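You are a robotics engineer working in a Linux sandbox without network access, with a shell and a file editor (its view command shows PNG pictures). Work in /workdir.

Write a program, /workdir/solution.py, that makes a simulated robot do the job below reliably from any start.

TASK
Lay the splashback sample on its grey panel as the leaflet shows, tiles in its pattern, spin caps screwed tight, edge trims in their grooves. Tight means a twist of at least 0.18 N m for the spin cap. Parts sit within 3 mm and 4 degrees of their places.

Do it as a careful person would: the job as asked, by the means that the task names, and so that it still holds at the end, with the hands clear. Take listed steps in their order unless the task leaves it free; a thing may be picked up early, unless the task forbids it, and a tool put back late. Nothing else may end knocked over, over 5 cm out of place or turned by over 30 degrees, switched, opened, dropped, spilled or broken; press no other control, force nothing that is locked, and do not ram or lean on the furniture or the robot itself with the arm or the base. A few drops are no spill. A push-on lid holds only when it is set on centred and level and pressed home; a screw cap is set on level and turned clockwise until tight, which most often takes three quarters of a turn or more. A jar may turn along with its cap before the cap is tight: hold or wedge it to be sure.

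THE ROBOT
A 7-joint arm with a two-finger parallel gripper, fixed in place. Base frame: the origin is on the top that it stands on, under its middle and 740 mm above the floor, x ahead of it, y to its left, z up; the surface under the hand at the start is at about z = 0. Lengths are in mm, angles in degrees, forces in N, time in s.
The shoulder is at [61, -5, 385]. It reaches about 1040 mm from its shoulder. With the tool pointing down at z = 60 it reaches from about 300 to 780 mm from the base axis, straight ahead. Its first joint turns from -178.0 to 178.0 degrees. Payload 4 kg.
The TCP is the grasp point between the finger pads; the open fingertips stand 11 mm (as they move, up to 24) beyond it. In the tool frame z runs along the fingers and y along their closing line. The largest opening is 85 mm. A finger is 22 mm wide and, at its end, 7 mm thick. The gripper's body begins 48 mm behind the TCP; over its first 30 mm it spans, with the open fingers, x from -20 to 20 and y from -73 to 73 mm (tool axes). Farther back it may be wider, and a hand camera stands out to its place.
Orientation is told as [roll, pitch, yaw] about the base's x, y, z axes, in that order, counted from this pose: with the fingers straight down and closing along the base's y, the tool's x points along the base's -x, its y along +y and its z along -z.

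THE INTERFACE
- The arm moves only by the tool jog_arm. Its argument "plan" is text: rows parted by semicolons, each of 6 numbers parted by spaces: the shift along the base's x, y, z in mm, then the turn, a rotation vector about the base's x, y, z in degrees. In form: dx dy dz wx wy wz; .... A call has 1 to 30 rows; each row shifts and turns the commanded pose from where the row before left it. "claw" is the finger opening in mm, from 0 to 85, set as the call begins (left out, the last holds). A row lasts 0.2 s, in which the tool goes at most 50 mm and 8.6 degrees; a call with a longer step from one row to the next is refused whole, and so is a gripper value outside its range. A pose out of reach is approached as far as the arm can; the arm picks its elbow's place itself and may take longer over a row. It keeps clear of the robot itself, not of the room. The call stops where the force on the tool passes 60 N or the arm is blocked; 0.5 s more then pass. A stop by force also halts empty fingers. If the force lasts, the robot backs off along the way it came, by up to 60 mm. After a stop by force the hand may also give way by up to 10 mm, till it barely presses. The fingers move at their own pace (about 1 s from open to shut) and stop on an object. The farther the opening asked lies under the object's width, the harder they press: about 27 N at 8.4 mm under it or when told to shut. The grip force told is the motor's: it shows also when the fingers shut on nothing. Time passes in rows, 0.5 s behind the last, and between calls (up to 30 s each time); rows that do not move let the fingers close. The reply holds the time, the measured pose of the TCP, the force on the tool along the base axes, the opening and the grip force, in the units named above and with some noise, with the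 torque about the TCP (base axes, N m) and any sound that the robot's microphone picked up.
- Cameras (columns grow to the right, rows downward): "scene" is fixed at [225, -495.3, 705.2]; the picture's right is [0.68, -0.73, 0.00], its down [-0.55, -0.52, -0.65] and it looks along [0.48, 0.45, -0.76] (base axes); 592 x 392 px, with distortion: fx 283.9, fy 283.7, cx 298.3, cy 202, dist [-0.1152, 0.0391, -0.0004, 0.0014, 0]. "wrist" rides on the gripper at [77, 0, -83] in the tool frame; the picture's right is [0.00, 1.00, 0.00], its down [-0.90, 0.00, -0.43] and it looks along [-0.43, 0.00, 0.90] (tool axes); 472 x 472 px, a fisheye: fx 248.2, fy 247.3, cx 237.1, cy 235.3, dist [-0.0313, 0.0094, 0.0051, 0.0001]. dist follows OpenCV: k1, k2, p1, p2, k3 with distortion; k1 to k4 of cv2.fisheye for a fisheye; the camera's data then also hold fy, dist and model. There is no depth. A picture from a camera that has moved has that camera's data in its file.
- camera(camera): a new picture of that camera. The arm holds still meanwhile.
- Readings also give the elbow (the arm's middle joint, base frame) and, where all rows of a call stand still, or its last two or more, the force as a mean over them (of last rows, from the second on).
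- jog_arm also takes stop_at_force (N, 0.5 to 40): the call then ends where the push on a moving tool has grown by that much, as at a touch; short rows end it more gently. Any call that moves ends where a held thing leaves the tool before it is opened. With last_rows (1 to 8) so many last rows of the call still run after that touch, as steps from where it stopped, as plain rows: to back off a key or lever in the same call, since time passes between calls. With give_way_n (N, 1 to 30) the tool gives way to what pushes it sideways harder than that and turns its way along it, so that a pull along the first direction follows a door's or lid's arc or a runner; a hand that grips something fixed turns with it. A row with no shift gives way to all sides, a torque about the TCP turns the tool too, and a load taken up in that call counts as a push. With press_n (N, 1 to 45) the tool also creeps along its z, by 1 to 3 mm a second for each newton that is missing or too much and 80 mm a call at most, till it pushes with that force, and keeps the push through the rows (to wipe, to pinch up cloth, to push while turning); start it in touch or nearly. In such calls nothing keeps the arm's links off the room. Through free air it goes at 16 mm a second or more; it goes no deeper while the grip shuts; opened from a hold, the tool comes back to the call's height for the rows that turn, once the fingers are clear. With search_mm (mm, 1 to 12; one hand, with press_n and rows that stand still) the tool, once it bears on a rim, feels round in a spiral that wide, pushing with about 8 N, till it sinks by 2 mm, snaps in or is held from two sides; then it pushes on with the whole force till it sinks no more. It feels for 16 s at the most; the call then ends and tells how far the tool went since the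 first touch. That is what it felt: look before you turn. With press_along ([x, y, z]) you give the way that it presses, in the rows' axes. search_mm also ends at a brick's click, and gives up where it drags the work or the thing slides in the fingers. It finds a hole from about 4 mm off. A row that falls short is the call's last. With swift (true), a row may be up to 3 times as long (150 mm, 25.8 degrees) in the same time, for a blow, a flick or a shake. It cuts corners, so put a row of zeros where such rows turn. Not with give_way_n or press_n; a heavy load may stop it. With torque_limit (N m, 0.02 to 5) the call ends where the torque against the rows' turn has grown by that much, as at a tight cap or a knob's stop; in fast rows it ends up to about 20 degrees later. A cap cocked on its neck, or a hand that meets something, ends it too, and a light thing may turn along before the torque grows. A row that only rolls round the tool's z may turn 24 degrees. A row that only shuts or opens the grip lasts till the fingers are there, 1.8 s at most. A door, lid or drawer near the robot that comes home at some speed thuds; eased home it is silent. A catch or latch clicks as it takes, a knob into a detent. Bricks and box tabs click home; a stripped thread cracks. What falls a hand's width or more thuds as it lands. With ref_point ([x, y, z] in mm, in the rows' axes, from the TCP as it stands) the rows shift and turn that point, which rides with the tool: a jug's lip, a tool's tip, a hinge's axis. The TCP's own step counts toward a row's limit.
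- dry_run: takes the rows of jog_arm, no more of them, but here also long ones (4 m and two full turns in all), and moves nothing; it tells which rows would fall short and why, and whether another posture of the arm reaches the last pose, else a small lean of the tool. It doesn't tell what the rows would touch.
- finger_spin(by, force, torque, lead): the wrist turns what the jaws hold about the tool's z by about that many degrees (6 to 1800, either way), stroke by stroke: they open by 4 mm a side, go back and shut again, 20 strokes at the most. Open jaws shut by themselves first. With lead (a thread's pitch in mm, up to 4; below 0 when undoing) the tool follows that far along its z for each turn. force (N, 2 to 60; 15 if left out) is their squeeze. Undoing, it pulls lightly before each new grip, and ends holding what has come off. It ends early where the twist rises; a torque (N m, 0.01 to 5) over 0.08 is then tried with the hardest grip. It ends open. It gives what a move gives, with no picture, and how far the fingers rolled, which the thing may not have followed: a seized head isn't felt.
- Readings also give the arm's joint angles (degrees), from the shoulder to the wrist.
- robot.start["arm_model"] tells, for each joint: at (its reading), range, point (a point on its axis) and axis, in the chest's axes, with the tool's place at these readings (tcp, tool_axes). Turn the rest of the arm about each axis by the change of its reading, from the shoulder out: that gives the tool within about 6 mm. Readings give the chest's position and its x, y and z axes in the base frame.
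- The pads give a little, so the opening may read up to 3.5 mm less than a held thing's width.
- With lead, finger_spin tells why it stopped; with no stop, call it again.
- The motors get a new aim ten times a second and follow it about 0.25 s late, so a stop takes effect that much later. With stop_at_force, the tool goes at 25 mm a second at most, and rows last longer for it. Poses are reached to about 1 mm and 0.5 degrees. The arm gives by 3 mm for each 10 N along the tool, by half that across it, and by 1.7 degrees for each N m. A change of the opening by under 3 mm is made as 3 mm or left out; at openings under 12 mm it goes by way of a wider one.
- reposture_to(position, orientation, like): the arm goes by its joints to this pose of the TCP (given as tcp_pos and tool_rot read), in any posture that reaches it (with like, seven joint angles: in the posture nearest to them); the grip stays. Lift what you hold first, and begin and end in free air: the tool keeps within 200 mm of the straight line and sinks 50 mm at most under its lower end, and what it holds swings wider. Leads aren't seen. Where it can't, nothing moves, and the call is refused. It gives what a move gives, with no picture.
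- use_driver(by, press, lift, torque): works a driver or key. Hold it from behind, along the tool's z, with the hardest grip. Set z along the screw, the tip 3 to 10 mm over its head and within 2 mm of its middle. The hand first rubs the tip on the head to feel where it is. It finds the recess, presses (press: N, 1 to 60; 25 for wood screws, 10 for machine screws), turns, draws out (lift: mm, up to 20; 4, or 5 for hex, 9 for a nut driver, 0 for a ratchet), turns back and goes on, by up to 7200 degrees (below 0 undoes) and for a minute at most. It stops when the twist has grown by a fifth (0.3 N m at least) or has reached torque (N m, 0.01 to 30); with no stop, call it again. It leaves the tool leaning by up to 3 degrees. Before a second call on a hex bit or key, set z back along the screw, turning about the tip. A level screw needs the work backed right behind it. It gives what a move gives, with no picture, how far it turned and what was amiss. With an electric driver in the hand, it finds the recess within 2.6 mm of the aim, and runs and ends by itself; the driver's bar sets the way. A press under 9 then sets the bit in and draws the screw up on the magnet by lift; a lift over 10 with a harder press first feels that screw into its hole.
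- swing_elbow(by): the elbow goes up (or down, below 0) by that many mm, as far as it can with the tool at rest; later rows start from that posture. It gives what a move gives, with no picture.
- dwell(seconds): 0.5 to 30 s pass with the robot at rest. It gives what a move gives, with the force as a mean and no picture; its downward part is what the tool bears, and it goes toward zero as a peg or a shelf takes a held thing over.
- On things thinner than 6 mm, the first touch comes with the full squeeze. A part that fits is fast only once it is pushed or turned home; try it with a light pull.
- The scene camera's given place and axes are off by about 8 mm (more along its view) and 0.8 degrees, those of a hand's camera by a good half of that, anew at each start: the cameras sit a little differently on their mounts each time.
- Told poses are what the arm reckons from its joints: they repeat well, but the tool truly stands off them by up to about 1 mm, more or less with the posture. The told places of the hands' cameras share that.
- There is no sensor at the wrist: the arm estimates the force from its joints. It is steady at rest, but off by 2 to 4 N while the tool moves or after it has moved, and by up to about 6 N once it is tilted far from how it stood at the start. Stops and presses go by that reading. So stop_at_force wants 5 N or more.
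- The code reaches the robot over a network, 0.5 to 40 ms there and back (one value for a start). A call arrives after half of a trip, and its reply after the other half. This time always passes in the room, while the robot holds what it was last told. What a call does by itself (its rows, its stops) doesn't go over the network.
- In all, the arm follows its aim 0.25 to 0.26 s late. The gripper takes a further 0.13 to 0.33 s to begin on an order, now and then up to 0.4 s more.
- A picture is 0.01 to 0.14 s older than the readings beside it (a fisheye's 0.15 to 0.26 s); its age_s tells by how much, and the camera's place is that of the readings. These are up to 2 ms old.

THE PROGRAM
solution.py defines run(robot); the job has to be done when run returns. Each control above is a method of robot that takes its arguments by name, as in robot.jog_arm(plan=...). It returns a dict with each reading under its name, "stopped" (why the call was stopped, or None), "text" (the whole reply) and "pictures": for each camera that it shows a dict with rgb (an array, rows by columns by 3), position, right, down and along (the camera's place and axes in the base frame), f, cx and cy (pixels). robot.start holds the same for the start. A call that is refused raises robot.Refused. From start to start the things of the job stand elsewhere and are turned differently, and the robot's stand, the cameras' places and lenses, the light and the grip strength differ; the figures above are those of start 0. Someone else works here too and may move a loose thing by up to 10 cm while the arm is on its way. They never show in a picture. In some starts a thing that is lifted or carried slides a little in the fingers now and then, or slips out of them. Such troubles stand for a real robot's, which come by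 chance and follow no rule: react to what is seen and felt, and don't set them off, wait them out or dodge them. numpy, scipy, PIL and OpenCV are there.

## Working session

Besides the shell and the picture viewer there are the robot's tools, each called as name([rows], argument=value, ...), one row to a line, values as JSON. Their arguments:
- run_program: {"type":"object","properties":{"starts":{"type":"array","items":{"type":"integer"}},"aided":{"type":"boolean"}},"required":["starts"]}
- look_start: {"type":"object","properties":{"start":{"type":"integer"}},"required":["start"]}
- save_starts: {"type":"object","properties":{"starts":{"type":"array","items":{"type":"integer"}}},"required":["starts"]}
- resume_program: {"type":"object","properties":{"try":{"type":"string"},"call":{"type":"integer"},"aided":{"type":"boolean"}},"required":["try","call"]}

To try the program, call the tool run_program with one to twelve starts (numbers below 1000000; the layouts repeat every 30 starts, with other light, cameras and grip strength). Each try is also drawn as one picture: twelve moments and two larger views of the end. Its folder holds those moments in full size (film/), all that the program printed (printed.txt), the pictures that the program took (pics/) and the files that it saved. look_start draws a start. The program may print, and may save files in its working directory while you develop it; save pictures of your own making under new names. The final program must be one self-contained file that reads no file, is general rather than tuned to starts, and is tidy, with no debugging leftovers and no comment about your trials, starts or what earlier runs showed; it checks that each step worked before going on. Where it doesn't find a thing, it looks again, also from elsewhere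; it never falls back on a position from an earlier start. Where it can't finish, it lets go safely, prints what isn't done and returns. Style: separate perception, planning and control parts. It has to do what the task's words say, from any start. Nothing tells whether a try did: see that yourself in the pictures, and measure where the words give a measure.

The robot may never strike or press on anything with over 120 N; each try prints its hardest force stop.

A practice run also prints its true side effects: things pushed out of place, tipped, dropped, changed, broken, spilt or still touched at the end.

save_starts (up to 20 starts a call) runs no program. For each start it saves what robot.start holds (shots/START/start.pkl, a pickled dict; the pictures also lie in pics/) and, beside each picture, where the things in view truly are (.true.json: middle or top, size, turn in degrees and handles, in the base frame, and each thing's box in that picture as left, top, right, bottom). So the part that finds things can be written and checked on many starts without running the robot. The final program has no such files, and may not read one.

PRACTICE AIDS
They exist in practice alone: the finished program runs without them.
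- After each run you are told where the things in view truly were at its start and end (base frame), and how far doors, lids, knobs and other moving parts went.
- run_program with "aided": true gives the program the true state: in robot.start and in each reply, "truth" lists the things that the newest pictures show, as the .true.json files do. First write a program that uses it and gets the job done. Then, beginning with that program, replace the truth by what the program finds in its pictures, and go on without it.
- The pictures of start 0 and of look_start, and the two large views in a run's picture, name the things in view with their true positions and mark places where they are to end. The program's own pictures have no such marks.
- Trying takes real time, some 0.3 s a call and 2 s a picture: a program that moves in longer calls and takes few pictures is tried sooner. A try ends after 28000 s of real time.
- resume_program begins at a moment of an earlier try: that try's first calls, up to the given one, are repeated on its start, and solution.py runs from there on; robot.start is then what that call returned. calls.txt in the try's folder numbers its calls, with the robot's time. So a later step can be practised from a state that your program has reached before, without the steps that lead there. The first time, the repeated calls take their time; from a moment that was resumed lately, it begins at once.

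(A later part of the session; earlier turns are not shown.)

```bash
cd /workdir; cat src/f_room.py
```

```text
KIT = {"blue": (TILE, "blue", 3), "green": (TILE, "green", 3), "cream": (TILE, "cream", 3), "cap": (CAP, "red", 4),
       "long trim": (LONG_TRIM, "grey", 1), "short trim": (SHORT_TRIM, "grey", 2), "post": (POST, "grey", 4)}
ROBOT_STAND = [Box.span((-100, 123), (-131, 220), (76, 103)), Box.span((-105, 105), (-105, 105), (0, 76)),
               Box.span((-90, -20), (137, 207), (0, 900)), Box.span((-85, 115), (-85, 85), (0, 330))]
LEAFLET_SHEET = Box.span((-218, 218), (0, 310), (-25, 1)).moved(SHEET)
FURNITURE = [LEAFLET_SHEET, Box.span((-218, 218), (60, 240), (0, 105)), Box.span((-260, 420), (215, 800), (0, 450))]
BEHIND_ROBOT = Box.span((-1500, 1500), (-1500, -680), (0, 1500))
BENCH = Box.span((-565, 620), (-600, 195), (-50, 80))      # these four in the leaflet's frame


def paint_of(kind, T):
    """The paint that a part at the pose T shows from above."""
    return "bare" if KIT[kind][0] is TILE and T[2, 2] < -0.35 else KIT[kind][1]


class Part:
    """A part of the kit and where it is. `slot` is the place in the sample that it fills, if it does."""

    def __init__(self, kind, T, score):
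        self.kind, self.T, self.score, self.slot = kind, T, score, None
        self.shape = KIT[kind][0]
        self.tried = []         # the grasps that have been tried on it as it lies

    @property
    def paint(self):
        return paint_of(self.kind, self.T)

    @property
    def middle(self):
        return apply(self.T, self.shape.middle)

    def boxes(self):
        return [box.moved(self.T) for box in self.shape.boxes]


class Room:
    """What is known of the things around the robot."""

    def __init__(self):
        self.panel = self.leaflet = None
        self.trays, self.parts = [], []
        self.phantoms = []              # what looked like a part on the panel, though the fingers found nothing there
        self.dropped = []               # the kinds of the parts that have been lost from sight, the latest first
        self.unexplored = 275.0         # below this height there may be things that are not known yet

    def move_panel(self, T):
        T = shifted(T, Z * (PANEL_TOP - T[2, 3]))
        for part in self.parts:
            if part.slot:
                part.T = T @ inverse(self.panel) @ part.T
        self.panel = T

    def sample(self):
        """The shape of the panel with the tiles that are laid on it."""
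        shape, placed = Shape("sample", PANEL.boxes), [part for part in self.parts if part.slot]
        shape.hiders = [box.moved(part.slot.local) for part in placed for box in part.shape.hiders or part.shape.boxes[:1]]
        shape.step, shape.edges, shape.rounded = 8.0, PANEL.edges, PANEL.rounded
        for x, y in (part.slot.local[:2, 3] for part in placed if part.shape is TILE):
            shape.rectangle((x - 49.55, x + 49.55), (y - 24.55, y + 24.55), TILE_HEIGHT, plain=True)
        return shape

    def furniture(self):
        return [] if self.leaflet is None else [box.moved(self.leaflet) for box in FURNITURE]

    def tall_things(self):
        return self.furniture() + [box for box in self.part_boxes() if box.high[2] > 120]

    def floors(self):
        things = self.trays + ([] if self.panel is None else [(PANEL, self.panel)])
        return [box.moved(T) for shape, T in things for box in shape.boxes]

    def part_boxes(self, but=None):
        """The boxes of all parts but one, or but those of a list."""
        return [box for part in self.parts if part not in (but if isinstance(but, list) else [but]) for box in part.boxes()]

    def loose(self, kind=None):
        return [part for part in self.parts if not part.slot and kind in (None, part.kind)]

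    def heights(self, but):
        """A function that gives, for points, the height of the highest thing at that place."""
        image = np.zeros((1000, 1000), np.float32)
        for box in sorted(ROBOT_STAND + self.furniture() + self.floors() + self.part_boxes(but), key=lambda box: box.high[2]):
            cv2.fillConvexPoly(image, cv2.convexHull(np.round(box.corners()[:, :2] / 2 + 500).astype(np.int32)), float(box.high[2]))
        return lambda points: sample(image, np.round(points[..., :2] / 2 + 500))

    def obstacles(self, but=None):
        unknown = [] if self.leaflet is None else [BEHIND_ROBOT.moved(self.leaflet)]
        if self.unexplored:
            unknown.append(Box.span((-2000, 2000), (-2000, 2000), (0, self.unexplored)))
        return ROBOT_STAND + self.furniture() + self.floors() + self.part_boxes(but) + unknown

    def levels(self, point, reach):
        """The heights of what a thing near the point may rest on."""
        tiles = [box for part in self.parts if part.shape is TILE and tilt_of(part.T) < 2 for box in part.boxes() if box.high[2] < point[2] + 2]
        boxes = [box for box in self.floors() + tiles if box.distance(np.r_[point[:2], box.T[2, 3]]) < reach]
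        covered = any(box.grown((-reach, -reach, 1)).distance(np.r_[point[:2], box.high[2]]) < 0 for box in boxes)
        sunk = np.linalg.norm(np.array(POCKETS + SHORT_GROOVES + [LONG_GROOVE]) - apply(inverse(self.panel), point)[:2], axis=1).min() < 8
        return sorted({round(box.high[2]) for box in boxes} | (set() if covered else {0}) | ({PANEL_TOP - POCKET_DEPTH} if sunk else set()))

    def on_panel(self, part):
        return np.all(np.abs(apply(inverse(self.panel) @ part.T, part.shape.points))[:, :2] < PANEL.boxes[0].half[:2], 1).any()

    def missing(self, kind):
        return KIT[kind][2] - sum(part.kind == kind for part in self.parts)

    def forget(self, part):
        self.parts = [other for other in self.parts if other is not part]
        self.dropped = [part.kind] + [kind for kind in self.dropped if kind != part.kind]

    def add(self, part, views):
        """Take in a part. If the kit is complete already, it must be a known one that has been moved here from near by."""
        def distance(other):
            return np.linalg.norm(other.middle - part.middle)

        if any(other.kind == part.kind and distance(other) < 15 for other in self.phantoms):
            return False
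        if self.missing(part.kind) <= 0:
            stale = [other for other in self.loose(part.kind) if distance(other) < 130 and not any(self.in_sight(other, view) for view in views)]
            if part.score < 0.42 or not stale:
                return False
            self.parts.remove(min(stale, key=distance))
        self.parts.append(part)
        return True

    def in_sight(self, part, view):
        """Whether the picture shows most of the part, from near by and from above."""
        points, eye = part.shape.skin(part.T), view.pose[:3, 3]
        if part.shape.stands_tall(part.T):
            return np.mean(view.shows(apply(part.T, part.shape.points))) > 0.3 and np.linalg.norm(eye - part.middle) < 300
        hidden = np.any([box.hides(points, eye) for box in self.hiders(part.middle, part)], 0)
        return np.mean(view.shows(points) & ~hidden) > 0.5 and unit(eye - part.middle)[2] > 0.5

    def hiders(self, point, but=None, reach=60):
        near = [box for box in self.part_boxes(but) if box.distance(point) < reach]
        return near + ROBOT_STAND[:1] + self.furniture()[:1]


def attitudes(shape, heading):
    """The ways in which a part may be turned: first the usual ones, then the rare ones."""
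    def turned(headings, tips, rolls=(0,)):
        return [turn(Z, a) @ turn(X, b) @ turn(Z, c) for a in headings for b in tips for c in rolls]

    if shape is TILE:
        return turned(heading + np.arange(0, 180, 6), [0]), \
            turned(heading + np.arange(0, 180, 10), (-15, 15)) + turned(heading + np.arange(0, 180, 10), (-12, 12), [90])
    if shape is POST:
        return turned(range(0, 90, 10), [0]), \
            turned(range(0, 360, 12), (99, 85)) + turned(range(0, 360, 20), (25, 60), (0, 30, 60))
    if shape is CAP:
        return turned([0], [0]), turned(range(0, 180, 12), [90]) + turned(range(0, 360, 30), (25, 60))
    return turned(heading + np.arange(-3, 3.1, 1), (0, 90, -90)), turned(heading + np.arange(-6, 6.1, 1.5), (180, 45, -45, 135, -135))


def fallen(heading, face_down):
    """All the ways in which a tile may come to lie after a fall, as one list."""
    tips = [(0, 0)] + list(itertools.product(range(0, 360, 45), (10, 22, 35, 48, 62, 78)))
    return [[turn(Z, heading + yaw) @ turn(turn(Z, axis) @ X, tip) @ turn(X, 180 * face_down) for yaw in range(0, 180, 9) for axis, tip in tips]]


def seen_through(shape, T, views, room):
    """The share of the panel's marks that show although a thing at the pose T would hide them."""
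    found, count = 0.0, 10
    for view in views:
        relative = inverse(view.pose) @ room.panel
        marks = Matches(view, PANEL, relative, 1.5)
        hidden = shape.boxes[0].moved(T).grown(-1).hides(apply(room.panel, marks.points), view.pose[:3, 3])
        found, count = found + np.sum(marks.weight * hidden * (np.abs(marks.errors(relative)) < 0.8)), count + hidden.sum()
    return found / count


def judge(kind, T, views, room, but=None, free=ANY_WAY, reaches=(5, 3, 2, 1.5), stiffness=0.02):
    """Fit a part of that kind near the pose T; returns its pose and a score from its edges and its colour."""
    shape, paint = KIT[kind][0], paint_of(kind, T)
    point = apply(T, shape.middle)
    T, score = fit(shape, T, views, free, reaches, stiffness, room.hiders(point, but, 60 + np.ptp(shape.points[:, 0]) / 2))
    colour = np.mean(sorted(painted(shape, T, np.zeros((1, 3)), [view], paint)[0] for view in views)[-2:])
    panel = PANEL.boxes[0].moved(shifted(room.panel, -Z * POCKET_DEPTH * (paint == "grey")))
    sunk = -min(clearance(apply(T, shape.points), room.part_boxes(but) + [panel]), 0)
    if "trim" in kind:
        score *= np.clip(1.5 - 2.5 * seen_through(shape, T, views, room), 0, 1)
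    glare = 0.3 * (shape is TILE and but is not None)      # a known tile may look white in places
    return T, score * np.clip(colour / 0.8 + glare, 0, 1) * np.clip(1.6 - sunk / 4, 0, 1)


def supported(shape, T, room, but):
    """Whether a thing at the pose T touches other things on all sides of its middle, without sinking into them."""
    points, middle = apply(T, shape.points), apply(T, shape.middle)
    gaps = np.min([points[:, 2]] + [box.distance(points) for box in room.floors() + room.hiders(middle, but, 160)], 0)
    around = (points[gaps < 2.5] - middle) @ np.array([turn(Z, a) @ X for a in range(0, 360, 30)]).T
    return gaps.min() > -2.5 and around.max(0, initial=-99).min() > -3


def settle(kind, T, score, views, room, but=None, others=()):
    """Parts mostly lie flat on a known level. That is tried near the pose T and near the others, and taken unless T is clearly better."""
    shape, fits = KIT[kind][0], []
    for start in (start for start in (T, *others) if shape.slope(start) < (25 if "trim" in kind else 9)):
        middle = apply(start, shape.middle)
        for guess in (shape.resting(shape.resting_turn(start), *middle[:2], level) for level in room.levels(middle, 12)):
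            if abs(apply(guess, shape.middle)[2] - middle[2]) < 8:
                flat, flat_score = judge(kind, guess, views, room, but, RISING, (4, 2, 1.5), np.array([0.02, 0.02, 6, 0.02]))
                rise = flat[2, 3] - guess[2, 3]
                fits.append((shifted(flat, -Z * rise), flat_score * np.clip(1.4 - abs(rise) / 4, 0, 1)))
    flat, flat_score = max(fits, key=lambda result: result[1], default=(T, 0))
    if flat_score > (0.85 if shape.slope(T) > 3 and supported(shape, T, room, but) else 0.7) * score:
        T, score = flat, max(score, flat_score)
    if shape is CAP and 10 < tilt_of(T) < 170:      # it has no front: its y is taken to be level
        side = unit(np.cross(Z, T[:3, 2]))
        T = pose(T[:3, 3], np.c_[np.cross(side, T[:3, 2]), side, T[:3, 2]])
    return T, score


def identify(kind, paint, points, views, room, any_way):
    """The best pose of a part of that kind that makes a patch of the paint, given as points, and its score."""
    shape = KIT[kind][0]
    middle, heading, (length, _) = main_axis(points)
    views, size = facing(views, middle, 3), np.ptp(shape.points[:, 0])
    along, across = (max(12, abs(size - length) / 2 + 8) if size > 50 else 12), (21 if shape is TILE else 12)
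    levels = np.array(room.levels(middle + Z * 20 * any_way, size / 2 + 8), float)
    shifts = lattice(np.arange(-along, along + 1, 3), np.arange(-across, across + 1, 3 if shape is TILE else 2), levels) @ turn(Z, heading).T
    best = (None, 0.0)
    for turns in fallen(heading, paint == "bare") if any_way else attitudes(shape, heading):
        if views and best[1] < 0.5:
            guesses = search(shape, [shape.resting(R, *middle[:2], 0) for R in turns], shifts, views[:2], 16 if any_way else 5, paint)
            best = max([best] + [judge(kind, T, views, room) for T in guesses], key=lambda result: result[1])
    return settle(kind, *best, views, room) if best[1] else best


def patches(view, paint, room):
    """The patches of a paint that lie on the bench, each as points on the table's plane."""
    mask = view.paints[paint]
    if paint == "grey":
        outline = view.project(PANEL.boxes[0].moved(room.panel).grown(2).outline(10))
        on_panel = cv2.fillConvexPoly(np.zeros(mask.shape, np.uint8), cv2.convexHull(np.round(outline).astype(np.int32)), 1)
        green = view.rgb[..., 1].astype(np.uint8)
        mask = mask * ((on_panel == 0) | (green > 1.13 * cv2.medianBlur(green, 61)))
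    eye, found = view.pose[:3, 3], []
    for pixels in blobs(cv2.morphologyEx(mask, cv2.MORPH_OPEN, np.ones((4, 4), np.uint8)), 40):
        points = view.ground(pixels[::len(pixels) // 400 + 1], 0.0)
        hidden = np.any([box.grown(4).hides(points, eye) for box in ROBOT_STAND + room.furniture()], 0)
        keep = ~hidden & (BENCH.moved(room.leaflet).distance(points) < 0) & (unit(eye - points)[:, 2] > 0.55)
        if keep.mean() > 0.3:
            cut = sample(cv2.erode(view.clear, np.ones((7, 7)), borderValue=0), pixels).min() < 1 or not keep.all()
            found.append((cut, np.linalg.norm(points.mean(0) - eye), points[keep], len(pixels) / len(points), eye))
    return found


def discover(views, room, paint, kinds, any_way=False):
    """Add to the room those parts of the kinds that show the paint in the pictures and are not known yet.

    With `any_way` a tile is sought that has fallen, and may lie on top of others.
    """
    failed = []
    for *_, points, pixels_each, eye in sorted((p for view in views for p in patches(view, paint, room)), key=lambda p: p[:2]):
        while not any_way or (room.missing(kinds[0]) > 0 and len(failed) < 4):
            known = [box for part in room.parts if not any_way or part.paint == paint for box in part.boxes()]
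            near = [box.grown(4) for box in known if box.distance(points).min() < 70]
            points = points[~np.any([box.hides(points, eye) for box in near] + [np.zeros(len(points))], 0)]
            area = len(points) * pixels_each * (np.linalg.norm(points.mean(0) - eye) / 248) ** 2 if len(points) > 8 else 0
            if area < (1200 if KIT[kinds[0]][0] is TILE else 220):
                break
            floor = room.levels(points.mean(0), 1)[-1]
            raised = eye + (points - eye) * (1 - (floor + 16) / eye[2])
            middle, _, (length, _) = main_axis(raised)
            if sum(np.linalg.norm(middle - other) < 15 for other in failed) > 1:
                break
            fits = [(kind, *identify(kind, paint, raised, views, room, any_way)) for kind in kinds
                    if paint != "grey" or (length > 70) != (kind == "post") or 55 < length < 110]
            kind, T, score = max(fits, key=lambda result: result[2], default=(None, None, 0))
            if score < SURE * (1.5 if any_way else 1) or not room.add(Part(kind, T, score), views):
                failed.append(middle)
                break


def track(part, views, room, also=()):
    """Bring a part's pose up to date, looking near it and near the poses `also`; returns False if the pictures show that it is no longer there."""
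    seen = [view for view in facing(views, part.middle, 4) if room.in_sight(part, view)][:3]
    if not seen:
        return True
    if part.shape.stands_tall(part.T):
        T, score = fit(part.shape, part.T, seen, SLIDING, stiffness=np.array([0.3, 0.3, 3]))
        part.T = T if score >= SURE and apart(T, part.T)[0] < 4 else part.T
        return score >= 0.5 * SURE
    near = [part.T, *also] + search(part.shape, [part.T], lattice(np.arange(-7.5, 8, 1.5), np.arange(-7.5, 8, 1.5), [0]), seen, 1, part.paint)
    if part.shape.ends and abs(part.T[2, 2]) < 0.5:     # a lying trim may have its tongue on the other side
        near += [T @ pose(Z * TRIM_HEIGHT, turn(X, 180)) for T in (near[0], near[-1])]
    T, score = max((judge(part.kind, guess, seen, room, part) for guess in near), key=lambda result: result[1])
    if score < 0.5 and part.shape in (POST, CAP):       # it may have been tipped
        tipped = [part.T @ pose(R=turn(Z, heading) @ turn(X, tip) @ turn(Z, -heading)) for heading in range(0, 360, 45) for tip in (9, 18)]
        guesses = search(part.shape, tipped, lattice(range(-6, 7, 2), range(-6, 7, 2), (0, 2, 4, 6)), seen, 3)
        T, score = max([(T, score)] + [judge(part.kind, guess, seen, room, part) for guess in guesses], key=lambda result: result[1])
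    T, score = settle(part.kind, T, score, seen, room, part, near)
    if score >= SURE and (len(seen) > 1 or score > 1.5 * fit(part.shape, part.T, seen, SLIDING, (1.5,), 50)[1]):
        part.T, part.score = T, score
        return True
    colour = max(painted(part.shape, part.T, np.zeros((1, 3)), [view], part.paint)[0] for view in seen)
    return fit(part.shape, part.T, seen, SLIDING, (2, 1.5))[1] >= 0.8 * SURE or (colour > 0.8 and part.paint != "grey")


def review(views, room):
    """Bring the loose parts up to date with new pictures: forget those that are gone, add those that have come."""
    for part in room.loose():
        if not track(part, views, room):
            room.forget(part)
    for paint in ("blue", "green", "red", "cream", "grey"):
        discover(views, room, paint, [kind for kind in KIT if KIT[kind][1] == paint])
    for kind in [kind for kind in room.dropped if KIT[kind][0] is TILE]:
        discover(views, room, kind, [kind], True)
        discover(views, room, "bare", [kind], True)
    room.dropped = [kind for kind in room.dropped if room.missing(kind) > 0]


def relocate(shape, T, views, hiders=()):
    """The pose of a tray or the panel, and the score. If it is not clearly where it was, it is sought a hand's width around."""
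    kept = fit(shape, T, views, SLIDING, (6, 3, 2), hiders=hiders)
    if kept[1] > 0.48:
        return kept
    poses = [T @ flat_pose(0, 0, 0, yaw) for yaw in np.arange(-36, 37, 1.5)]
    guesses = search(shape, poses, lattice(range(-120, 121, 4), range(-120, 121, 4), [0]), views, 4, points=100)
    moved = best_fit(shape, guesses, views, free=SLIDING, reaches=(6, 3, 2), hiders=hiders)
    return moved if moved[1] > max(1.3 * kept[1], 0.4) else kept


def track_panel(views, room, hiders=()):
    """The panel's pose as the pictures show it, and the score."""
    hiders = list(hiders) + [box for part in room.loose() if room.on_panel(part) for box in part.boxes()]
    rough, score = relocate(room.sample(), room.panel, views, hiders)
    placed = [box.moved(rough @ inverse(room.panel)) for part in room.parts if part.slot for box in part.boxes()]
    return fit(PANEL, rough, views, RISING, (2, 1.5), np.array([0.5, 0.5, 3, 2]), hiders + placed)[0], score


def track_trays(views, room, point):
    """Bring the pose of the tray under the point up to date, if there is one."""
    for n, (shape, T) in enumerate(room.trays):
        if shape.boxes[0].moved(T).distance(point) < 30:
            hiders = ROBOT_STAND + room.furniture()
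            T, score = relocate(shape, T, views, hiders)
            room.trays[n] = (shape, T) if score > SURE else room.trays[n]


def lengthwise(shape, T, view):
    """A trim's pose T, slid along its length if the picture clearly shows its end elsewhere."""
    way = np.r_[T[:3, 0], 0, 0, 0]
    fits = [fit(shape.ends, nudged(T, way * shift), [view], way[None], (1.5,), 5) for shift in range(-25, 26)]
    here, best = (max(some, key=lambda result: result[1]) for some in (fits[24:27], fits))
    return best[0] if best[1] > max(SURE, 1.35 * here[1] + 0.03) else T


def in_hand(part, grasp, view):
    """The grasp as the picture shows it, and its score. Between the pads a part can only slide and swivel.

    One picture hardly tells how deep and how level a grey part sits; of these only a clear swivel is believed.
    """
    axes, believed, grey = np.kron(np.eye(2), view.tool[:3, :3].T), view.tool @ inverse(grasp), part.paint == "grey"
    believed = lengthwise(part.shape, believed, view) if part.shape.ends else believed
    kept = fit(part.shape, believed, [view], axes, (3, 2, 1.5), np.array([1.5, 3, 5 + 55 * grey, 8, 4 + 56 * grey, 6]))
    pads = view.tool @ pose(Z * 15)
    poses = [pads @ pose(R=turn(Y, a)) @ inverse(pads) @ believed for a in range(-42, 43, 3)]
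    shifts = lattice(np.arange(-14, 15, 2), [0], np.arange(-4, 15, 2)) @ axes[:3, :3]
    guesses = [believed] + search(part.shape, poses, shifts, [view], 3, part.paint)
    slid = best_fit(part.shape, guesses, [view], free=axes, stiffness=np.array([0.05, 2, 0.05, 5, 0.1, 5]))
    clear = apart(slid[0], believed)[1] > 10 and slid[1] > max(1.3 * kept[1], 0.4) if grey else slid[1] > 1.15 * kept[1] + 0.03
    T, score = slid if clear else kept
    return inverse(T) @ view.tool, score


def on_tongue(part, grasp, view, panel):
    """The grasp of a trim that stands with its tongue on the panel, whose pose is taken from the same picture."""
    held = view.tool @ inverse(grasp)
    level = part.shape.resting(turn(Z, yaw_of(held)), *apply(held, part.shape.middle)[:2], panel[2, 3])
    T, _ = fit(part.shape, lengthwise(part.shape, level, view), [view], SLIDING, (3, 2, 1.5), np.array([0.5, 0.5, 3]))
    return inverse(shifted(T, Z * (PANEL_TOP - panel[2, 3]))) @ view.tool
```

```bash
cd /workdir; cat src/m_grasp.py src/n_plan.py
```

```text
Grasp = collections.namedtuple("Grasp", "H width cost exact")       # H is the tool's pose in the part's frame
Stop = collections.namedtuple("Stop", "tool way posture opening")   # `way` leads from the tool's pose to that of the posture
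Transfer = collections.namedtuple("Transfer", "part grasp pick place goal target cost")
Drag = collections.namedtuple("Drag", "part stop shift")
SLIGHT, STEEP = (0, -10, 10, -20, 20, -32, 32), (-44, 44, -52, 52, -60, 60)


def grasp_family(frames, width, spots, leans, exact=False):
    """Grasps that close along y of a frame and come from its z side, leaning about the closing line.

    A spot is (shift along x, depth of the pads' lowest corner under the frame, cost). Only the
    exact grasps serve to fit a part into the sample; the others serve to turn it over.
    """
    for F, flip, lean, (shift, depth, cost) in itertools.product(frames, (0, 180), leans, spots):
        R = turn(Z, flip) @ turn(Y, lean) @ TOOL_DOWN
        reach = (depth - 11 * abs(R[2, 0])) / -R[2, 2]
        yield Grasp(F @ pose(X * shift + R[:, 2] * (reach - fingertip(width)), R), width, cost + abs(shift) / 20, exact)


def blindness(shape, H):
    """A cost for holding a part so that the camera sees it at a grazing angle, or sees neither of its ends."""
    eye, axis = apply(H, CAMERA), H[:3, :3] @ CAMERA_AXIS
    elevation = np.degrees(np.arcsin(unit(eye - shape.middle)[2]))
    end = np.array([np.sign(H[0, 0]) * shape.points[:, 0].max(), 0, shape.points[:, 2].max()])
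    return max(0, 45 - elevation) / 8 + 2.0 * (unit(end - eye) @ axis < np.cos(np.radians(49)))


@functools.lru_cache(None)
def grasps_of(shape):
    on_side, over = pose(R=turn(Y, 90)), pose(R=turn(X, 180))
    if shape is POST:
        straight, diagonal = ([flat_pose(0, 0, 31, yaw + a) for a in (0, 90)] for yaw in (0, 45))
        lying, rolled, base = ([flat_pose(0, 0, z, yaw + roll) @ on_side for yaw in range(0, 360, 90) for roll in rolls]
                               for z, rolls in ((27, [0]), (27, (-22, 22)), (2, [0])))
        families = [grasp_family(diagonal, 12.5, [(0, 12, 0)], SLIGHT + (-45, 45), True),
                    grasp_family(straight, 14, [(0, 12, 0.8)], SLIGHT + (-45, 45), True),
                    grasp_family(lying, 14, [(0, 6, 0), (-4, 5, 1), (4, 6, 1), (-9, 3.5, 2)], SLIGHT + STEEP),
                    grasp_family(rolled, 14, [(0, 2.5, 2), (-6, 1.5, 2.5)], SLIGHT + STEEP[:2]),
                    grasp_family(base, 26, [(0, 3, 2), (6, 3, 2.5), (-6, 3, 2.5)], SLIGHT + STEEP[:2])]
    elif shape is CAP:
        standing = [flat_pose(0, 0, 15, yaw) for yaw in range(0, 180, 15)]
        around = [pose(shape.middle, turn(Z, yaw) @ turn(Y, a)) for yaw in range(0, 180, 30) for a in range(0, 360, 15) if yaw == 0 or a % 90 == 45]
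        families = [grasp_family(standing, 27.3, [(0, 8, 0), (0, 4, 0.5)], SLIGHT, True),
                    grasp_family(around, 27.3, [(0, 4, 0), (0, 1, 1)], [0])]
    elif shape is TILE:
        spots = [(shift, depth, cost) for shift in (0, -14, 14, -28, 28) for depth, cost in ((7.5, 0), (5.5, 0.3))]
        askew = [pose(shape.middle, turn(X, roll)) for roll in (-26, 26, 154, 206)]
        rims = [flat_pose(0, 0, TILE_HEIGHT / 2, yaw) @ pose(Y * reach, turn(X, -90)) for yaw, reach in ((0, 25), (90, 50), (180, 25), (270, 50))]
        families = [grasp_family([pose(Z * TILE_HEIGHT)], 50, spots, SLIGHT, True),
                    grasp_family([pose(Z * TILE_HEIGHT)], 50, [(shift, 8, 0.5) for shift in (0, -20, 20, -36, 36)], STEEP + (-32, 32)),
                    grasp_family([over], 50, [(shift, 8, 0.5) for shift in (0, -20, 20, -36, 36)], STEEP + (-32, 32, -16, 16, 0)),
                    grasp_family(askew, 49.3, [(shift, 10, 2.5) for shift in (0, -28, 28)], (0, -20, 20, -40, 40)),
                    grasp_family(rims, TILE_HEIGHT, [(shift, 16, 2) for shift in (0, -18, 18)], (0, -20, 20, -40, 40))]
    else:
        shifts = (0, -15, 15, -30, 30, -45, 45)
        sides = [pose((0, 0, TRIM_HEIGHT / 2), turn(X, a)) for a in (90, -90)]
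        families = [grasp_family([pose(Z * TRIM_HEIGHT)], 12, [(shift, 7, 0) for shift in shifts], SLIGHT, True),
                    grasp_family([pose(Z * TRIM_HEIGHT), pose(Z * TONGUE) @ over], 12, [(shift, 13, 0.5) for shift in shifts], (-20, 20, -32, 32, -44, 44)),
                    grasp_family(sides, TRIM_HEIGHT, [(shift, 4.5, 0) for shift in shifts], (-20, 20, -32, 32, -44, 44))]
    grasps = []
    for grasp in itertools.chain(*families):
        points = apply(inverse(grasp.H), shape.points)
        gaps = [box.distance(points).min() for box in hand_boxes(grasp.width)]
        if min(gaps) > -0.8 and min(gaps[-5:]) > 5:
            grasps.append(grasp._replace(cost=grasp.cost + grasp.exact * blindness(shape, grasp.H)))
    return grasps


def lookalikes(shape, T):
    """The poses in which a part looks just as it does at T."""
    step = 90 if shape is POST else 15 if shape is CAP else 180
    return [T @ flat_pose(0, 0, 0, yaw) for yaw in range(0, 360, step)]


def lean_of(tools):
    return np.degrees(np.arccos(np.clip(-tools[..., 2, 2], -1, 1)))


class Goal:
    """Where a part may be set down: poses with their costs, and the height from which it comes down.

    The fingertips stay above `floor`, so the part may have to be let go a little above its target.
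    A goal with no slot is just a place to put the part down, to be taken again with another grasp.
    """

    def __init__(self, targets, rise, floor=0.0, slot=None):
        self.targets, self.costs = np.reshape([T for T, _ in targets], (-1, 4, 4)), np.array([cost for _, cost in targets])
        self.rise, self.floor, self.slot = rise, floor, slot

    def tools(self, targets, grasp):
        tools = targets @ grasp.H
        tips = Box.CORNERS * (11, grasp.width / 2 + 7.3, 0) + Z * fingertip(grasp.width)
        tools[..., 2, 3] = np.maximum(tools[..., 2, 3], self.floor - np.min(tools[..., 2, :3] @ tips.T, -1))
        return tools


class Slot:
    """A place in the sample, for a part of some kind; `local` is its pose on the panel.

    `entry` is the height above it at which the part first meets the sample. `cell` is a tile's column and row.
    """

    def __init__(self, name, kind, local, entry, cell=(0, 0)):
        self.name, self.kind, self.local, self.entry, self.cell = name, kind, local, entry, cell
        self.shape = KIT[kind][0]
        # A trim is sighted from beside its groove. A cap is in when it rests on its thread.
        self.aside = pose(unit(local[:3, 3] * (1, 1, 0)).round() * 9 * ("trim" in kind))
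        self.slack = 22.0 if kind == "cap" else 1.2 if "trim" in kind else 2.7
        along = [(0, 0, 0), (0.9, 0, 0), (-0.9, 0, 0), (0, 0, 0.3), (0, 0, -0.3)]
        around = [(0.3 * cell[0], 0.3 * cell[1], 0), (0, 0, 0), (0.8, 0, 0), (-0.8, 0, 0), (0, 0.8, 0), (0, -0.8, 0)]
        self.tries = along if "trim" in kind else around         # offsets x, y, yaw in the place's axes

    def goal(self, panel):
        """Where the arm cannot stand upright, a near tile is let go with its outer edge raised."""
        hinge, row = pose(Y * 25), self.cell[1]
        targets = [(T, tip / 3) for tip in ((0, 4, 8, 12, 16) if row < 0 else (0,))
                   for T in lookalikes(self.shape, panel @ self.local @ hinge @ pose(R=turn(X, -tip)) @ inverse(hinge))]
        return Goal(targets, self.entry + 25, panel[2, 3] + 0.5 + TILE_HEIGHT * (row != 0 or "trim" in self.kind), self)

    def offset(self, T, panel):
        """How far a part at the pose T is off this place: shift and rotation vector in the place's axes."""
        local = inverse(panel @ self.local) @ T
        return min((difference(np.eye(4), like) for like in lookalikes(self.shape, local)), key=lambda d: np.linalg.norm(d[3:]))

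    def holds(self, T, panel, lenience=1.0):
        """Whether a part at the pose T sits well in this place."""
        d = self.offset(T, panel)
        return np.linalg.norm(d[:3]) < 2.6 * lenience and np.linalg.norm(d[3:5 if self.shape is CAP else 6]) < 3.5 * lenience

    def within_reach(self, T, panel):
        """Whether a part at the pose T gets into this place without being lifted: a cap by turning, a tile by pushing."""
        d = self.offset(T, panel)
        aside, tilt = np.hypot(*apply(inverse(panel @ self.local) @ T, self.shape.middle)[:2]), np.hypot(*d[3:5])
        if self.shape is CAP:
            return aside < 7 and d[2] < self.slack + 3 and tilt < 25
        if self.shape is TILE:
            return (aside < 14 and abs(d[2]) < 1.5 and tilt < 2 and abs(d[5]) < 12) or (aside < 4 and d[2] < 15 and tilt < 18 and abs(d[5]) < 4)
        return self.holds(T, panel)

    def correction(self, T, panel):
        """The push that a tile at the pose T still needs, as (point, direction, run-up); None if it sits well.

        One that is stuck between its posts is pressed down, and one that stands out on an open side is pushed toward them.
        """
        place, half = panel @ self.local, TILE.boxes[0].half
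        local = nudged(np.eye(4), self.offset(T, panel))
        spots = lattice((-30, 0, 30), (-8, 0, 8), [TILE_HEIGHT])
        rise = apply(local, spots)[:, 2] - TILE_HEIGHT
        if rise.max() > 1.5:
            return apply(place, spots[np.argmax(rise - np.abs(spots[:, :2]).sum(1) / 60)] - Z * 2), -Z, rise.max() + 9
        for axis in np.flatnonzero(self.cell):
            out, side = np.eye(3)[axis] * self.cell[axis], np.eye(3)[1 - axis]
            corners = apply(local, [out * half + s * side * half for s in (-1, 1)]) @ out - half[axis]
            if corners.max() > (1.8 if axis == 1 and self.cell[1] < 0 else 0.9):
                along = np.clip(corners[1] - corners[0], -1, 1) * 0.45 * half[1 - axis]
                return apply(place, out * (half[axis] - 0.3) + side * along + Z * 2.5), -place[:3, :3] @ out, corners.max() + 5
        return None


def slots_for(pattern):
    """All places, in the leaflet's order."""
    columns, rows = {0: "centre", -1: "left", 1: "right"}, {0: "middle", 1: "far", -1: "near"}
    corners = {f"{rows[np.sign(y)]} {columns[np.sign(x)]}": (x, y) for x, y in POCKETS}
    standing = POST_HEIGHT - POCKET_DEPTH
    return [Slot(f"{name} post", "post", pose((*at, -POCKET_DEPTH)), POCKET_DEPTH) for name, at in corners.items()] \
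        + [Slot(f"{rows[j]} {columns[i]} tile", pattern[i, j], pose((*PITCH * (i, j), 0)), standing, (i, j)) for j in rows for i in columns] \
        + [Slot(f"{name} cap", "cap", pose((*at, TILE_HEIGHT)), standing - TILE_HEIGHT) for name, at in corners.items()] \
        + [Slot("long trim", "long trim", pose((*LONG_GROOVE, -TONGUE)), TILE_HEIGHT)] \
        + [Slot(f"{columns[np.sign(x)]} trim", "short trim", flat_pose(x, y, -TONGUE, 90), TILE_HEIGHT) for x, y in SHORT_GROOVES]


PICK_RISE, EASY, REGRASP = 50.0, 9.0, 4.0       # the last two are costs: of a plain transfer, and of putting a part down on the way
UPRIGHT, ON_END = [np.eye(3)], [turn(Y, 90), turn(Y, -90)]
TIPPED = [turn(axis, tip) for axis in (X, Y) for tip in (-55, -28, 28, 55)]     # a tile that is let go so falls flat on its back


class Planner:
    """Chooses how to take a part so that it can also be set down where it has to go."""

    def __init__(self, router):
        self.router, self.kinematics, self.room = router, router.kinematics, router.room

    def plausible(self, tools):
        """A quick test of tool poses: the wrist is within reach and well above the table, and the jaws are not on edge."""
        wrist = tools[:, :3, 3] - self.kinematics.hand * tools[:, :3, 2]
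        reach = np.linalg.norm(wrist - self.kinematics.shoulder, axis=1)
        return (wrist[:, 2] > 150) & (tools[:, 2, 2] < -0.1) & (np.abs(tools[:, 2, 1]) < 0.55) \
            & (reach > 225) & (reach < self.kinematics.upper + self.kinematics.fore)

    def reach(self, tools, ways, near):
        """For each tool pose the cost of getting there from the end of its way, and the posture at that end."""
        cost, postures, usable = np.full(len(tools), np.inf), np.zeros((len(tools), 7)), self.plausible(tools)
        if usable.any():
            ends = tools.copy()
            ends[:, :3, 3] += ways
            (low, low_strain), (high, high_strain) = (self.kinematics.postures(T[usable]) for T in (tools, ends))
            travel = np.abs(high - np.broadcast_to(near, postures.shape)[usable, None]) @ JOINT_COST
            total = np.maximum(low_strain, high_strain) + travel + (np.abs(high - low).max(2) / 25) ** 3
            pick = np.arange(len(total)), total.argmin(1)
            links = self.kinematics.links(np.r_[low[pick], high[pick]])
            room = np.min([box.distance(links).min(1) for box in self.room.furniture()], 0).reshape(2, -1).min(0)
            cost[usable], postures[usable] = np.where(room > ARM_RADIUS + 20, total[pick], np.inf), high[pick]
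        return cost, postures

    @staticmethod
    def ways(tools, rise, tall):
        """The hand comes down in the plane of its pads; to a part that stands on end it comes along its fingers."""
        ways = Z - tools[:, :3, 1] * tools[:, 2, 1, None]
        return np.where(np.reshape(tall, (-1, 1)), -tools[:, :3, 2] * 70, ways * rise / np.maximum(ways[:, 2:], 0.5))

    def stop(self, part, width, tool, way, posture, extras, least):
        """The stop with the widest opening, by one of the extras, that leaves the hand room, and its cost; None if there is no room."""
        obstacles = self.room.obstacles(part)
        for extra in extras:
            opening = min(85, round(width + extra))
            points = apply(tool, np.r_[hand_points(opening, 5.0), hand_points(round(width), 8.0)])
            tips = points[:, 2] < tool[2, 3] + 5
            room = min(clearance(points[tips] if tips.any() else points, obstacles, 5),
                       *(clearance(points[~tips] + way * share, obstacles, 9) - 4 for share in (0, 0.5, 1)))
            if room >= least:
                return Stop(tool, way, posture, opening), (5 - room) / 5 + (extras[0] - extra) / 12
        return None, np.inf

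    def picks(self, part, T, near, grasps=None):
        """The ways to take the part from the pose T, as (cost, grasp, stop)."""
        rising = np.concatenate([apply(shifted(T, Z * rise), part.shape.points) for rise in (8, 30, PICK_RISE)])
        above = ROBOT_STAND + [box for other in self.room.loose() if other is not part for box in other.boxes()]
        if clearance(rising, above) < -2:
            return []
        grasps = grasps or grasps_of(part.shape)
        tools = T @ np.array([grasp.H for grasp in grasps])
        ways = self.ways(tools, PICK_RISE, part.shape.stands_tall(T))
        costs, postures = self.reach(tools, ways, near)
        found = []
        for n in np.flatnonzero(np.isfinite(costs)):
            stop, tightness = self.stop(part, grasps[n].width, tools[n], ways[n], postures[n], (22, 12, 7), 1.0)
            tried = sum(np.all(np.less(apart(grasps[n].H, other.H), (10, 15))) for other in part.tried)
            found += [(costs[n] + lean_of(tools[n]) / 20 + tightness + grasps[n].cost + 1.5 * tried, grasps[n], stop)] if stop else []
        return found

    def transfers(self, part, picks, goal, count=1):
        """The cheapest few transfers to different targets of the goal that begin with one of the picks."""
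        picks = [pick for pick in picks if pick[1].exact or not goal.slot]
        if not picks or not len(goal.targets):
            return []
        tools = np.concatenate([goal.tools(goal.targets, grasp) for _, grasp, _ in picks])
        which, where = np.divmod(np.arange(len(tools)), len(goal.targets))
        drop = tools[:, 2, 3] - np.concatenate([goal.targets @ grasp.H for _, grasp, _ in picks])[:, 2, 3]
        costs = np.array([cost for cost, _, _ in picks])[which] + goal.costs[where] + drop / 3 + lean_of(tools) / (10 if goal.slot else 20)
        likely = [n for n in np.argsort(costs + 1e3 * ~self.plausible(tools))[:1500]]
        tools, which, where = tools[likely], which[likely], where[likely]
        ways = self.ways(tools, goal.rise, np.array([part.shape.stands_tall(T) for T in goal.targets])[where])
        extra, postures = self.reach(tools, ways, np.array([stop.posture for _, _, stop in picks])[which])
        costs, best = costs[likely] + extra, {}
        for n in np.argsort(costs)[:min(200, np.isfinite(costs).sum())]:
            if sum(other.cost <= costs[n] for other in best.values()) >= count:
                break
            if where[n] not in best or costs[n] < best[where[n]].cost:
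                _, grasp, pick = picks[which[n]]
                place, tightness = self.stop(part, grasp.width, tools[n], ways[n], postures[n], (10, 6) if goal.slot else (16, 8), 0.2)
                if place and (where[n] not in best or costs[n] + tightness < best[where[n]].cost):
                    best[where[n]] = Transfer(part, grasp, pick, place, goal, goal.targets[where[n]], costs[n] + tightness)
        return sorted(best.values(), key=lambda transfer: transfer.cost)[:count]

    def parking(self, part, turns):
        """A goal of free level places at a handy distance, with the part turned in one of the given ways."""
        heights, shape, targets = self.room.heights(part), part.shape, []
        spots = apply(self.room.leaflet, lattice(range(-450, 451, 25), range(-375, -24, 25), [0]))
        handy, count = (570, 7) if shape.stands_tall(pose(R=turns[0])) else (480, 4)
        costs = np.abs(np.hypot(*spots[:, :2].T) - handy) / 80 + np.linalg.norm(spots - part.middle, axis=1) / 500
        for R, yaw in itertools.product(turns, range(0, 360, 30)):
            heading, chosen = flat_pose(0, 0, 0, yaw + yaw_of(self.room.leaflet)), []
            for margin in (40, 20):
                under = heights(spots[:, None] + Box(heading, (np.ptp(shape.points @ R.T, axis=0) / 2 + margin) * (1, 1, 0)).surface(9.0))
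                level = (np.ptp(under, axis=1) < 0.5) & (under[:, 0] <= TRAY_TOP)
                for n in np.flatnonzero(level)[np.argsort(costs[level])]:
                    if len(chosen) < count and all(np.linalg.norm(spots[n] - spots[m]) > 70 for m in chosen):
                        chosen.append(n)
                        targets.append((shape.resting(heading[:3, :3] @ R, *spots[n, :2], under[n, 0]), costs[n] + (40 - margin) / 20))
        return Goal(targets, PICK_RISE)

    def unloading(self, part, grasp, here):
        """A goal at which a part can be put down as it is held: in one of the usual ways, or else so that it sinks as little as can be."""
        hanging = [turn(Y, lean) @ TOOL_DOWN @ grasp.H[:3, :3].T for lean in range(-70, 71, 10)]
        hanging.sort(key=lambda R: (R @ part.shape.middle)[2] - np.min(part.shape.points @ R[2]) - 20 * R[2, 2])
        usual = [ON_END, UPRIGHT] if part.shape.ends else [UPRIGHT, TIPPED] if part.shape is TILE else [UPRIGHT]
        goals = (self.parking(part, turns) for turns in usual + [[R] for R in hanging])
        return next((goal for goal in goals if self.transfers(part, [(0, grasp, here)], goal)), None)

    def retaking(self, part, targets, near):
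        """For each pose of a part that is not upright, a rough cost of taking it so that it can be turned upright."""
        grasps = grasp_family([pose(Z * TRIM_HEIGHT)], 12, [(0, 7, 0)], (-20, 20)) if part.shape.ends else grasps_of(part.shape)
        holds = np.array([grasp.H for grasp in grasps if grasp.cost < 0.6 and grasp.H[2, 2] < -0.55])
        tools = (targets[:, None] @ holds).reshape(-1, 4, 4)
        ways = self.ways(tools, PICK_RISE, len(targets) and part.shape.stands_tall(targets[0]))
        return self.reach(tools, ways, near)[0].reshape(-1, len(holds)).min(1, initial=50)

    def direct(self, part, T, goal, near):
        exact = [grasp for grasp in grasps_of(part.shape) if grasp.exact]
        return next(iter(self.transfers(part, self.picks(part, T, near, exact), goal)), None)

    def next_transfer(self, part, goal, near):
        """The transfer that brings the part to the goal or, if that is awkward, to where it can be taken better; None if there is none."""
        best, is_trim = self.direct(part, part.T, goal, near), bool(part.shape.ends)
        if best and best.cost < EASY:
            return best
        picks, places = self.picks(part, part.T, near), self.parking(part, ON_END if is_trim else UPRIGHT)
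        if is_trim:
            places.costs += self.retaking(part, places.targets, near)
        for step in self.transfers(part, picks, places, 6 if is_trim else 2):
            then = self.direct(part, step.target, goal, step.place.posture)
            cost = REGRASP * (1 + 2 * is_trim) + 0.3 * step.cost + then.cost if then else np.inf
            if cost < (best.cost if best else np.inf):
                best = step._replace(cost=cost)
        if not best and part.shape is CAP and part.T[2, 2] < -0.5:      # upside down: a quarter turn comes first
            best = next(iter(self.transfers(part, picks, self.parking(part, ON_END))), None)
        return best

    def aside(self, part, near):
        """A transfer that just brings the part into the open, a tile face up if it can; None if there is none."""
        picks, as_it_lies = self.picks(part, part.T, near), [part.shape.resting_turn(part.T)]
        for turns in (UPRIGHT, TIPPED, ON_END, as_it_lies) if part.shape is TILE else (as_it_lies,):
            places = self.parking(part, turns)
            if part.shape in (POST, CAP) and abs(turns[0][2, 2]) < 0.5:
                places.costs += self.retaking(part, places.targets, near)
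            for step in self.transfers(part, picks, places):
                return step
        return None

    def drag(self, part, near):
        """A short slide under the shut fingertips, after which a flat part can be taken; None if there is none."""
        points, obstacles = apply(part.T, part.shape.points), self.room.obstacles(part)
        top = np.r_[part.middle[:2], points[np.hypot(*(points - part.middle)[:, :2].T) < 12, 2].max()]
        room = min(clearance(points + Z * 2.5, obstacles), 1) - 0.7
        for distance, heading in itertools.product((25, 50, 75, 105), (90, 270, 60, 120, 240, 300, 30, 150, 210, 330, 0, 180)):
            shift = unit(part.T[:3, 0] * (1, 1, 0)) @ turn(Z, heading) * distance
            if all(clearance(points + Z * 2.5 + shift * share, obstacles) > room for share in np.linspace(0.1, 1, 10)) \
                    and len(self.picks(part, shifted(part.T, shift), near)) > 8:
                stop = self.push(part, top, -Z, 10, near, shift)
                if stop:
                    return Drag(part, stop, shift)
        return None

    def freeing(self, parts, near):
        """A step that makes room round one of the parts: a neighbour is carried off, or else something flat is slid; None if there is none."""
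        points = np.concatenate([apply(part.T, part.shape.points) for part in parts])
        gaps = {other: clearance(points + Z * 100, [box.moved(pose(Z * 100)) for box in other.boxes()]) for other in self.room.loose()}
        close = sorted((other for other in gaps if other not in parts and gaps[other] < 16), key=gaps.get)
        flat = [part for part in parts + close if part.shape not in (POST, CAP) and np.ptp(part.shape.points @ part.T[2, :3]) < 30]
        steps = itertools.chain((self.aside(part, near) for part in parts + close), (self.drag(part, near) for part in flat))
        return next(filter(None, steps), None)

    def next_step(self, slot, near):
        """The next transfer or drag toward filling the slot; None if there is none. What lies loose on the panel is seen to first."""
        room, goal = self.room, slot.goal(self.room.panel)
        for part in filter(room.on_panel, room.loose()):
            step = (part.kind == slot.kind and self.next_transfer(part, goal, near)) or self.aside(part, near)
            if step or clearance(apply(room.panel @ slot.local, slot.shape.points), part.boxes()) < 0:
                return step or self.freeing([part], near)
        parts = room.loose(slot.kind)
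        easiest = min(filter(None, (self.direct(part, part.T, goal, near) for part in parts)), key=lambda plan: plan.cost, default=None)
        steps = (self.next_transfer(part, goal, near) for part in ([easiest.part] if easiest else parts))
        return next(filter(None, steps), None) or (self.freeing(parts, near) if parts else None)

    def strokes(self, cap, near):
        """How to turn a cap that will sit at the pose `cap`: the stop at which each stroke begins, and the stroke's angle."""
        options = list(itertools.product(grasp_family([pose(Z * CAP_HEIGHT)], 27.3, [(0, 13, 0)], (0, -8, 8, -16, 16, -24, 24, -32, 32, -40, 40)),
                                         range(0, 180, 15), (120, 90, 60)))
        tools = np.array([[cap @ flat_pose(0, 0, 0, yaw - sweep * share) @ grasp.H for share in (0, 0, 0.33, 0.67, 1)] for grasp, yaw, sweep in options])
        tools[:, 0, 2, 3] += PICK_RISE
        q, strain = (a.reshape(tools.shape[:2] + a.shape[1:]) for a in self.kinematics.postures(tools))
        jumps = np.abs(np.diff(q, axis=1)) / (25, 25, 25, 25, 35, 25, 65)
        total = strain.max(1) + np.sum(jumps.max(3) ** 3, 1) + np.abs(q[:, 0] - near) @ JOINT_COST
        costs = total.min(1) + lean_of(tools[:, 1]) / 5 + np.array([(120 - sweep) / 40 for _, _, sweep in options])
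        for n in np.argsort(costs)[:np.isfinite(costs).sum()]:
            posture, on_post = q[n, 0, total[n].argmin()], [part for part in self.room.parts if np.hypot(*(part.T - cap)[:2, 3]) < 6]
            stops = [self.stop(on_post, 27.3, tool, Z * PICK_RISE, posture, (10,), 2.0)[0] for tool in tools[n, 1:]]
            if all(stops):
                return stops[0], options[n][2]
        return None, 0

    def push(self, part, point, direction, run_up, near, onward=np.zeros(3)):
        """The stop from which the shut fingertips, moved by run_up along the direction, just reach the point; None if there is none.

        From there they must also have room to go on by the shift `onward`.
        """
        heading, options = yaw_of(part.T) if direction[2] else np.degrees(np.arctan2(direction[1], direction[0])), []
        for yaw, ahead, aside in itertools.product((0, 90, 180, 270), (0, -15, -30, 15, 30), (0, -15, 15, -30, 30, -45, 45)):
            R = turn(Z, heading) @ turn(Y, -ahead) @ turn(X, aside) @ turn(Z, yaw) @ TOOL_DOWN
            points = hand_points(0, 2.0) @ R.T
            points = points[points[:, 2] < points[:, 2].min() + TILE_HEIGHT - 2.5]
            front = points[points @ direction > np.max(points @ direction) - 0.3].mean(0)
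            options.append(pose(point - direction * run_up - np.r_[front[:2], points[:, 2].min()], R))
        tools = np.array(options)
        costs, postures = self.reach(tools, Z * PICK_RISE, near)
        costs += lean_of(tools) / 8
        for n in np.argsort(costs)[:np.isfinite(costs).sum()]:
            stop, _ = self.stop(None, 0, tools[n], Z * PICK_RISE, postures[n], (0,), 1.0)
            ends = np.array([shifted(tools[n], direction * run_up + onward * share) for share in (0, 0.5, 1)])
            if stop and np.isfinite(self.kinematics.postures(ends)[1].min(1)).all() \
                    and all(self.stop(part, 0, end, stop.way, stop.posture, (0,), 0.0)[0] for end in ends):
                return stop
        return None
```

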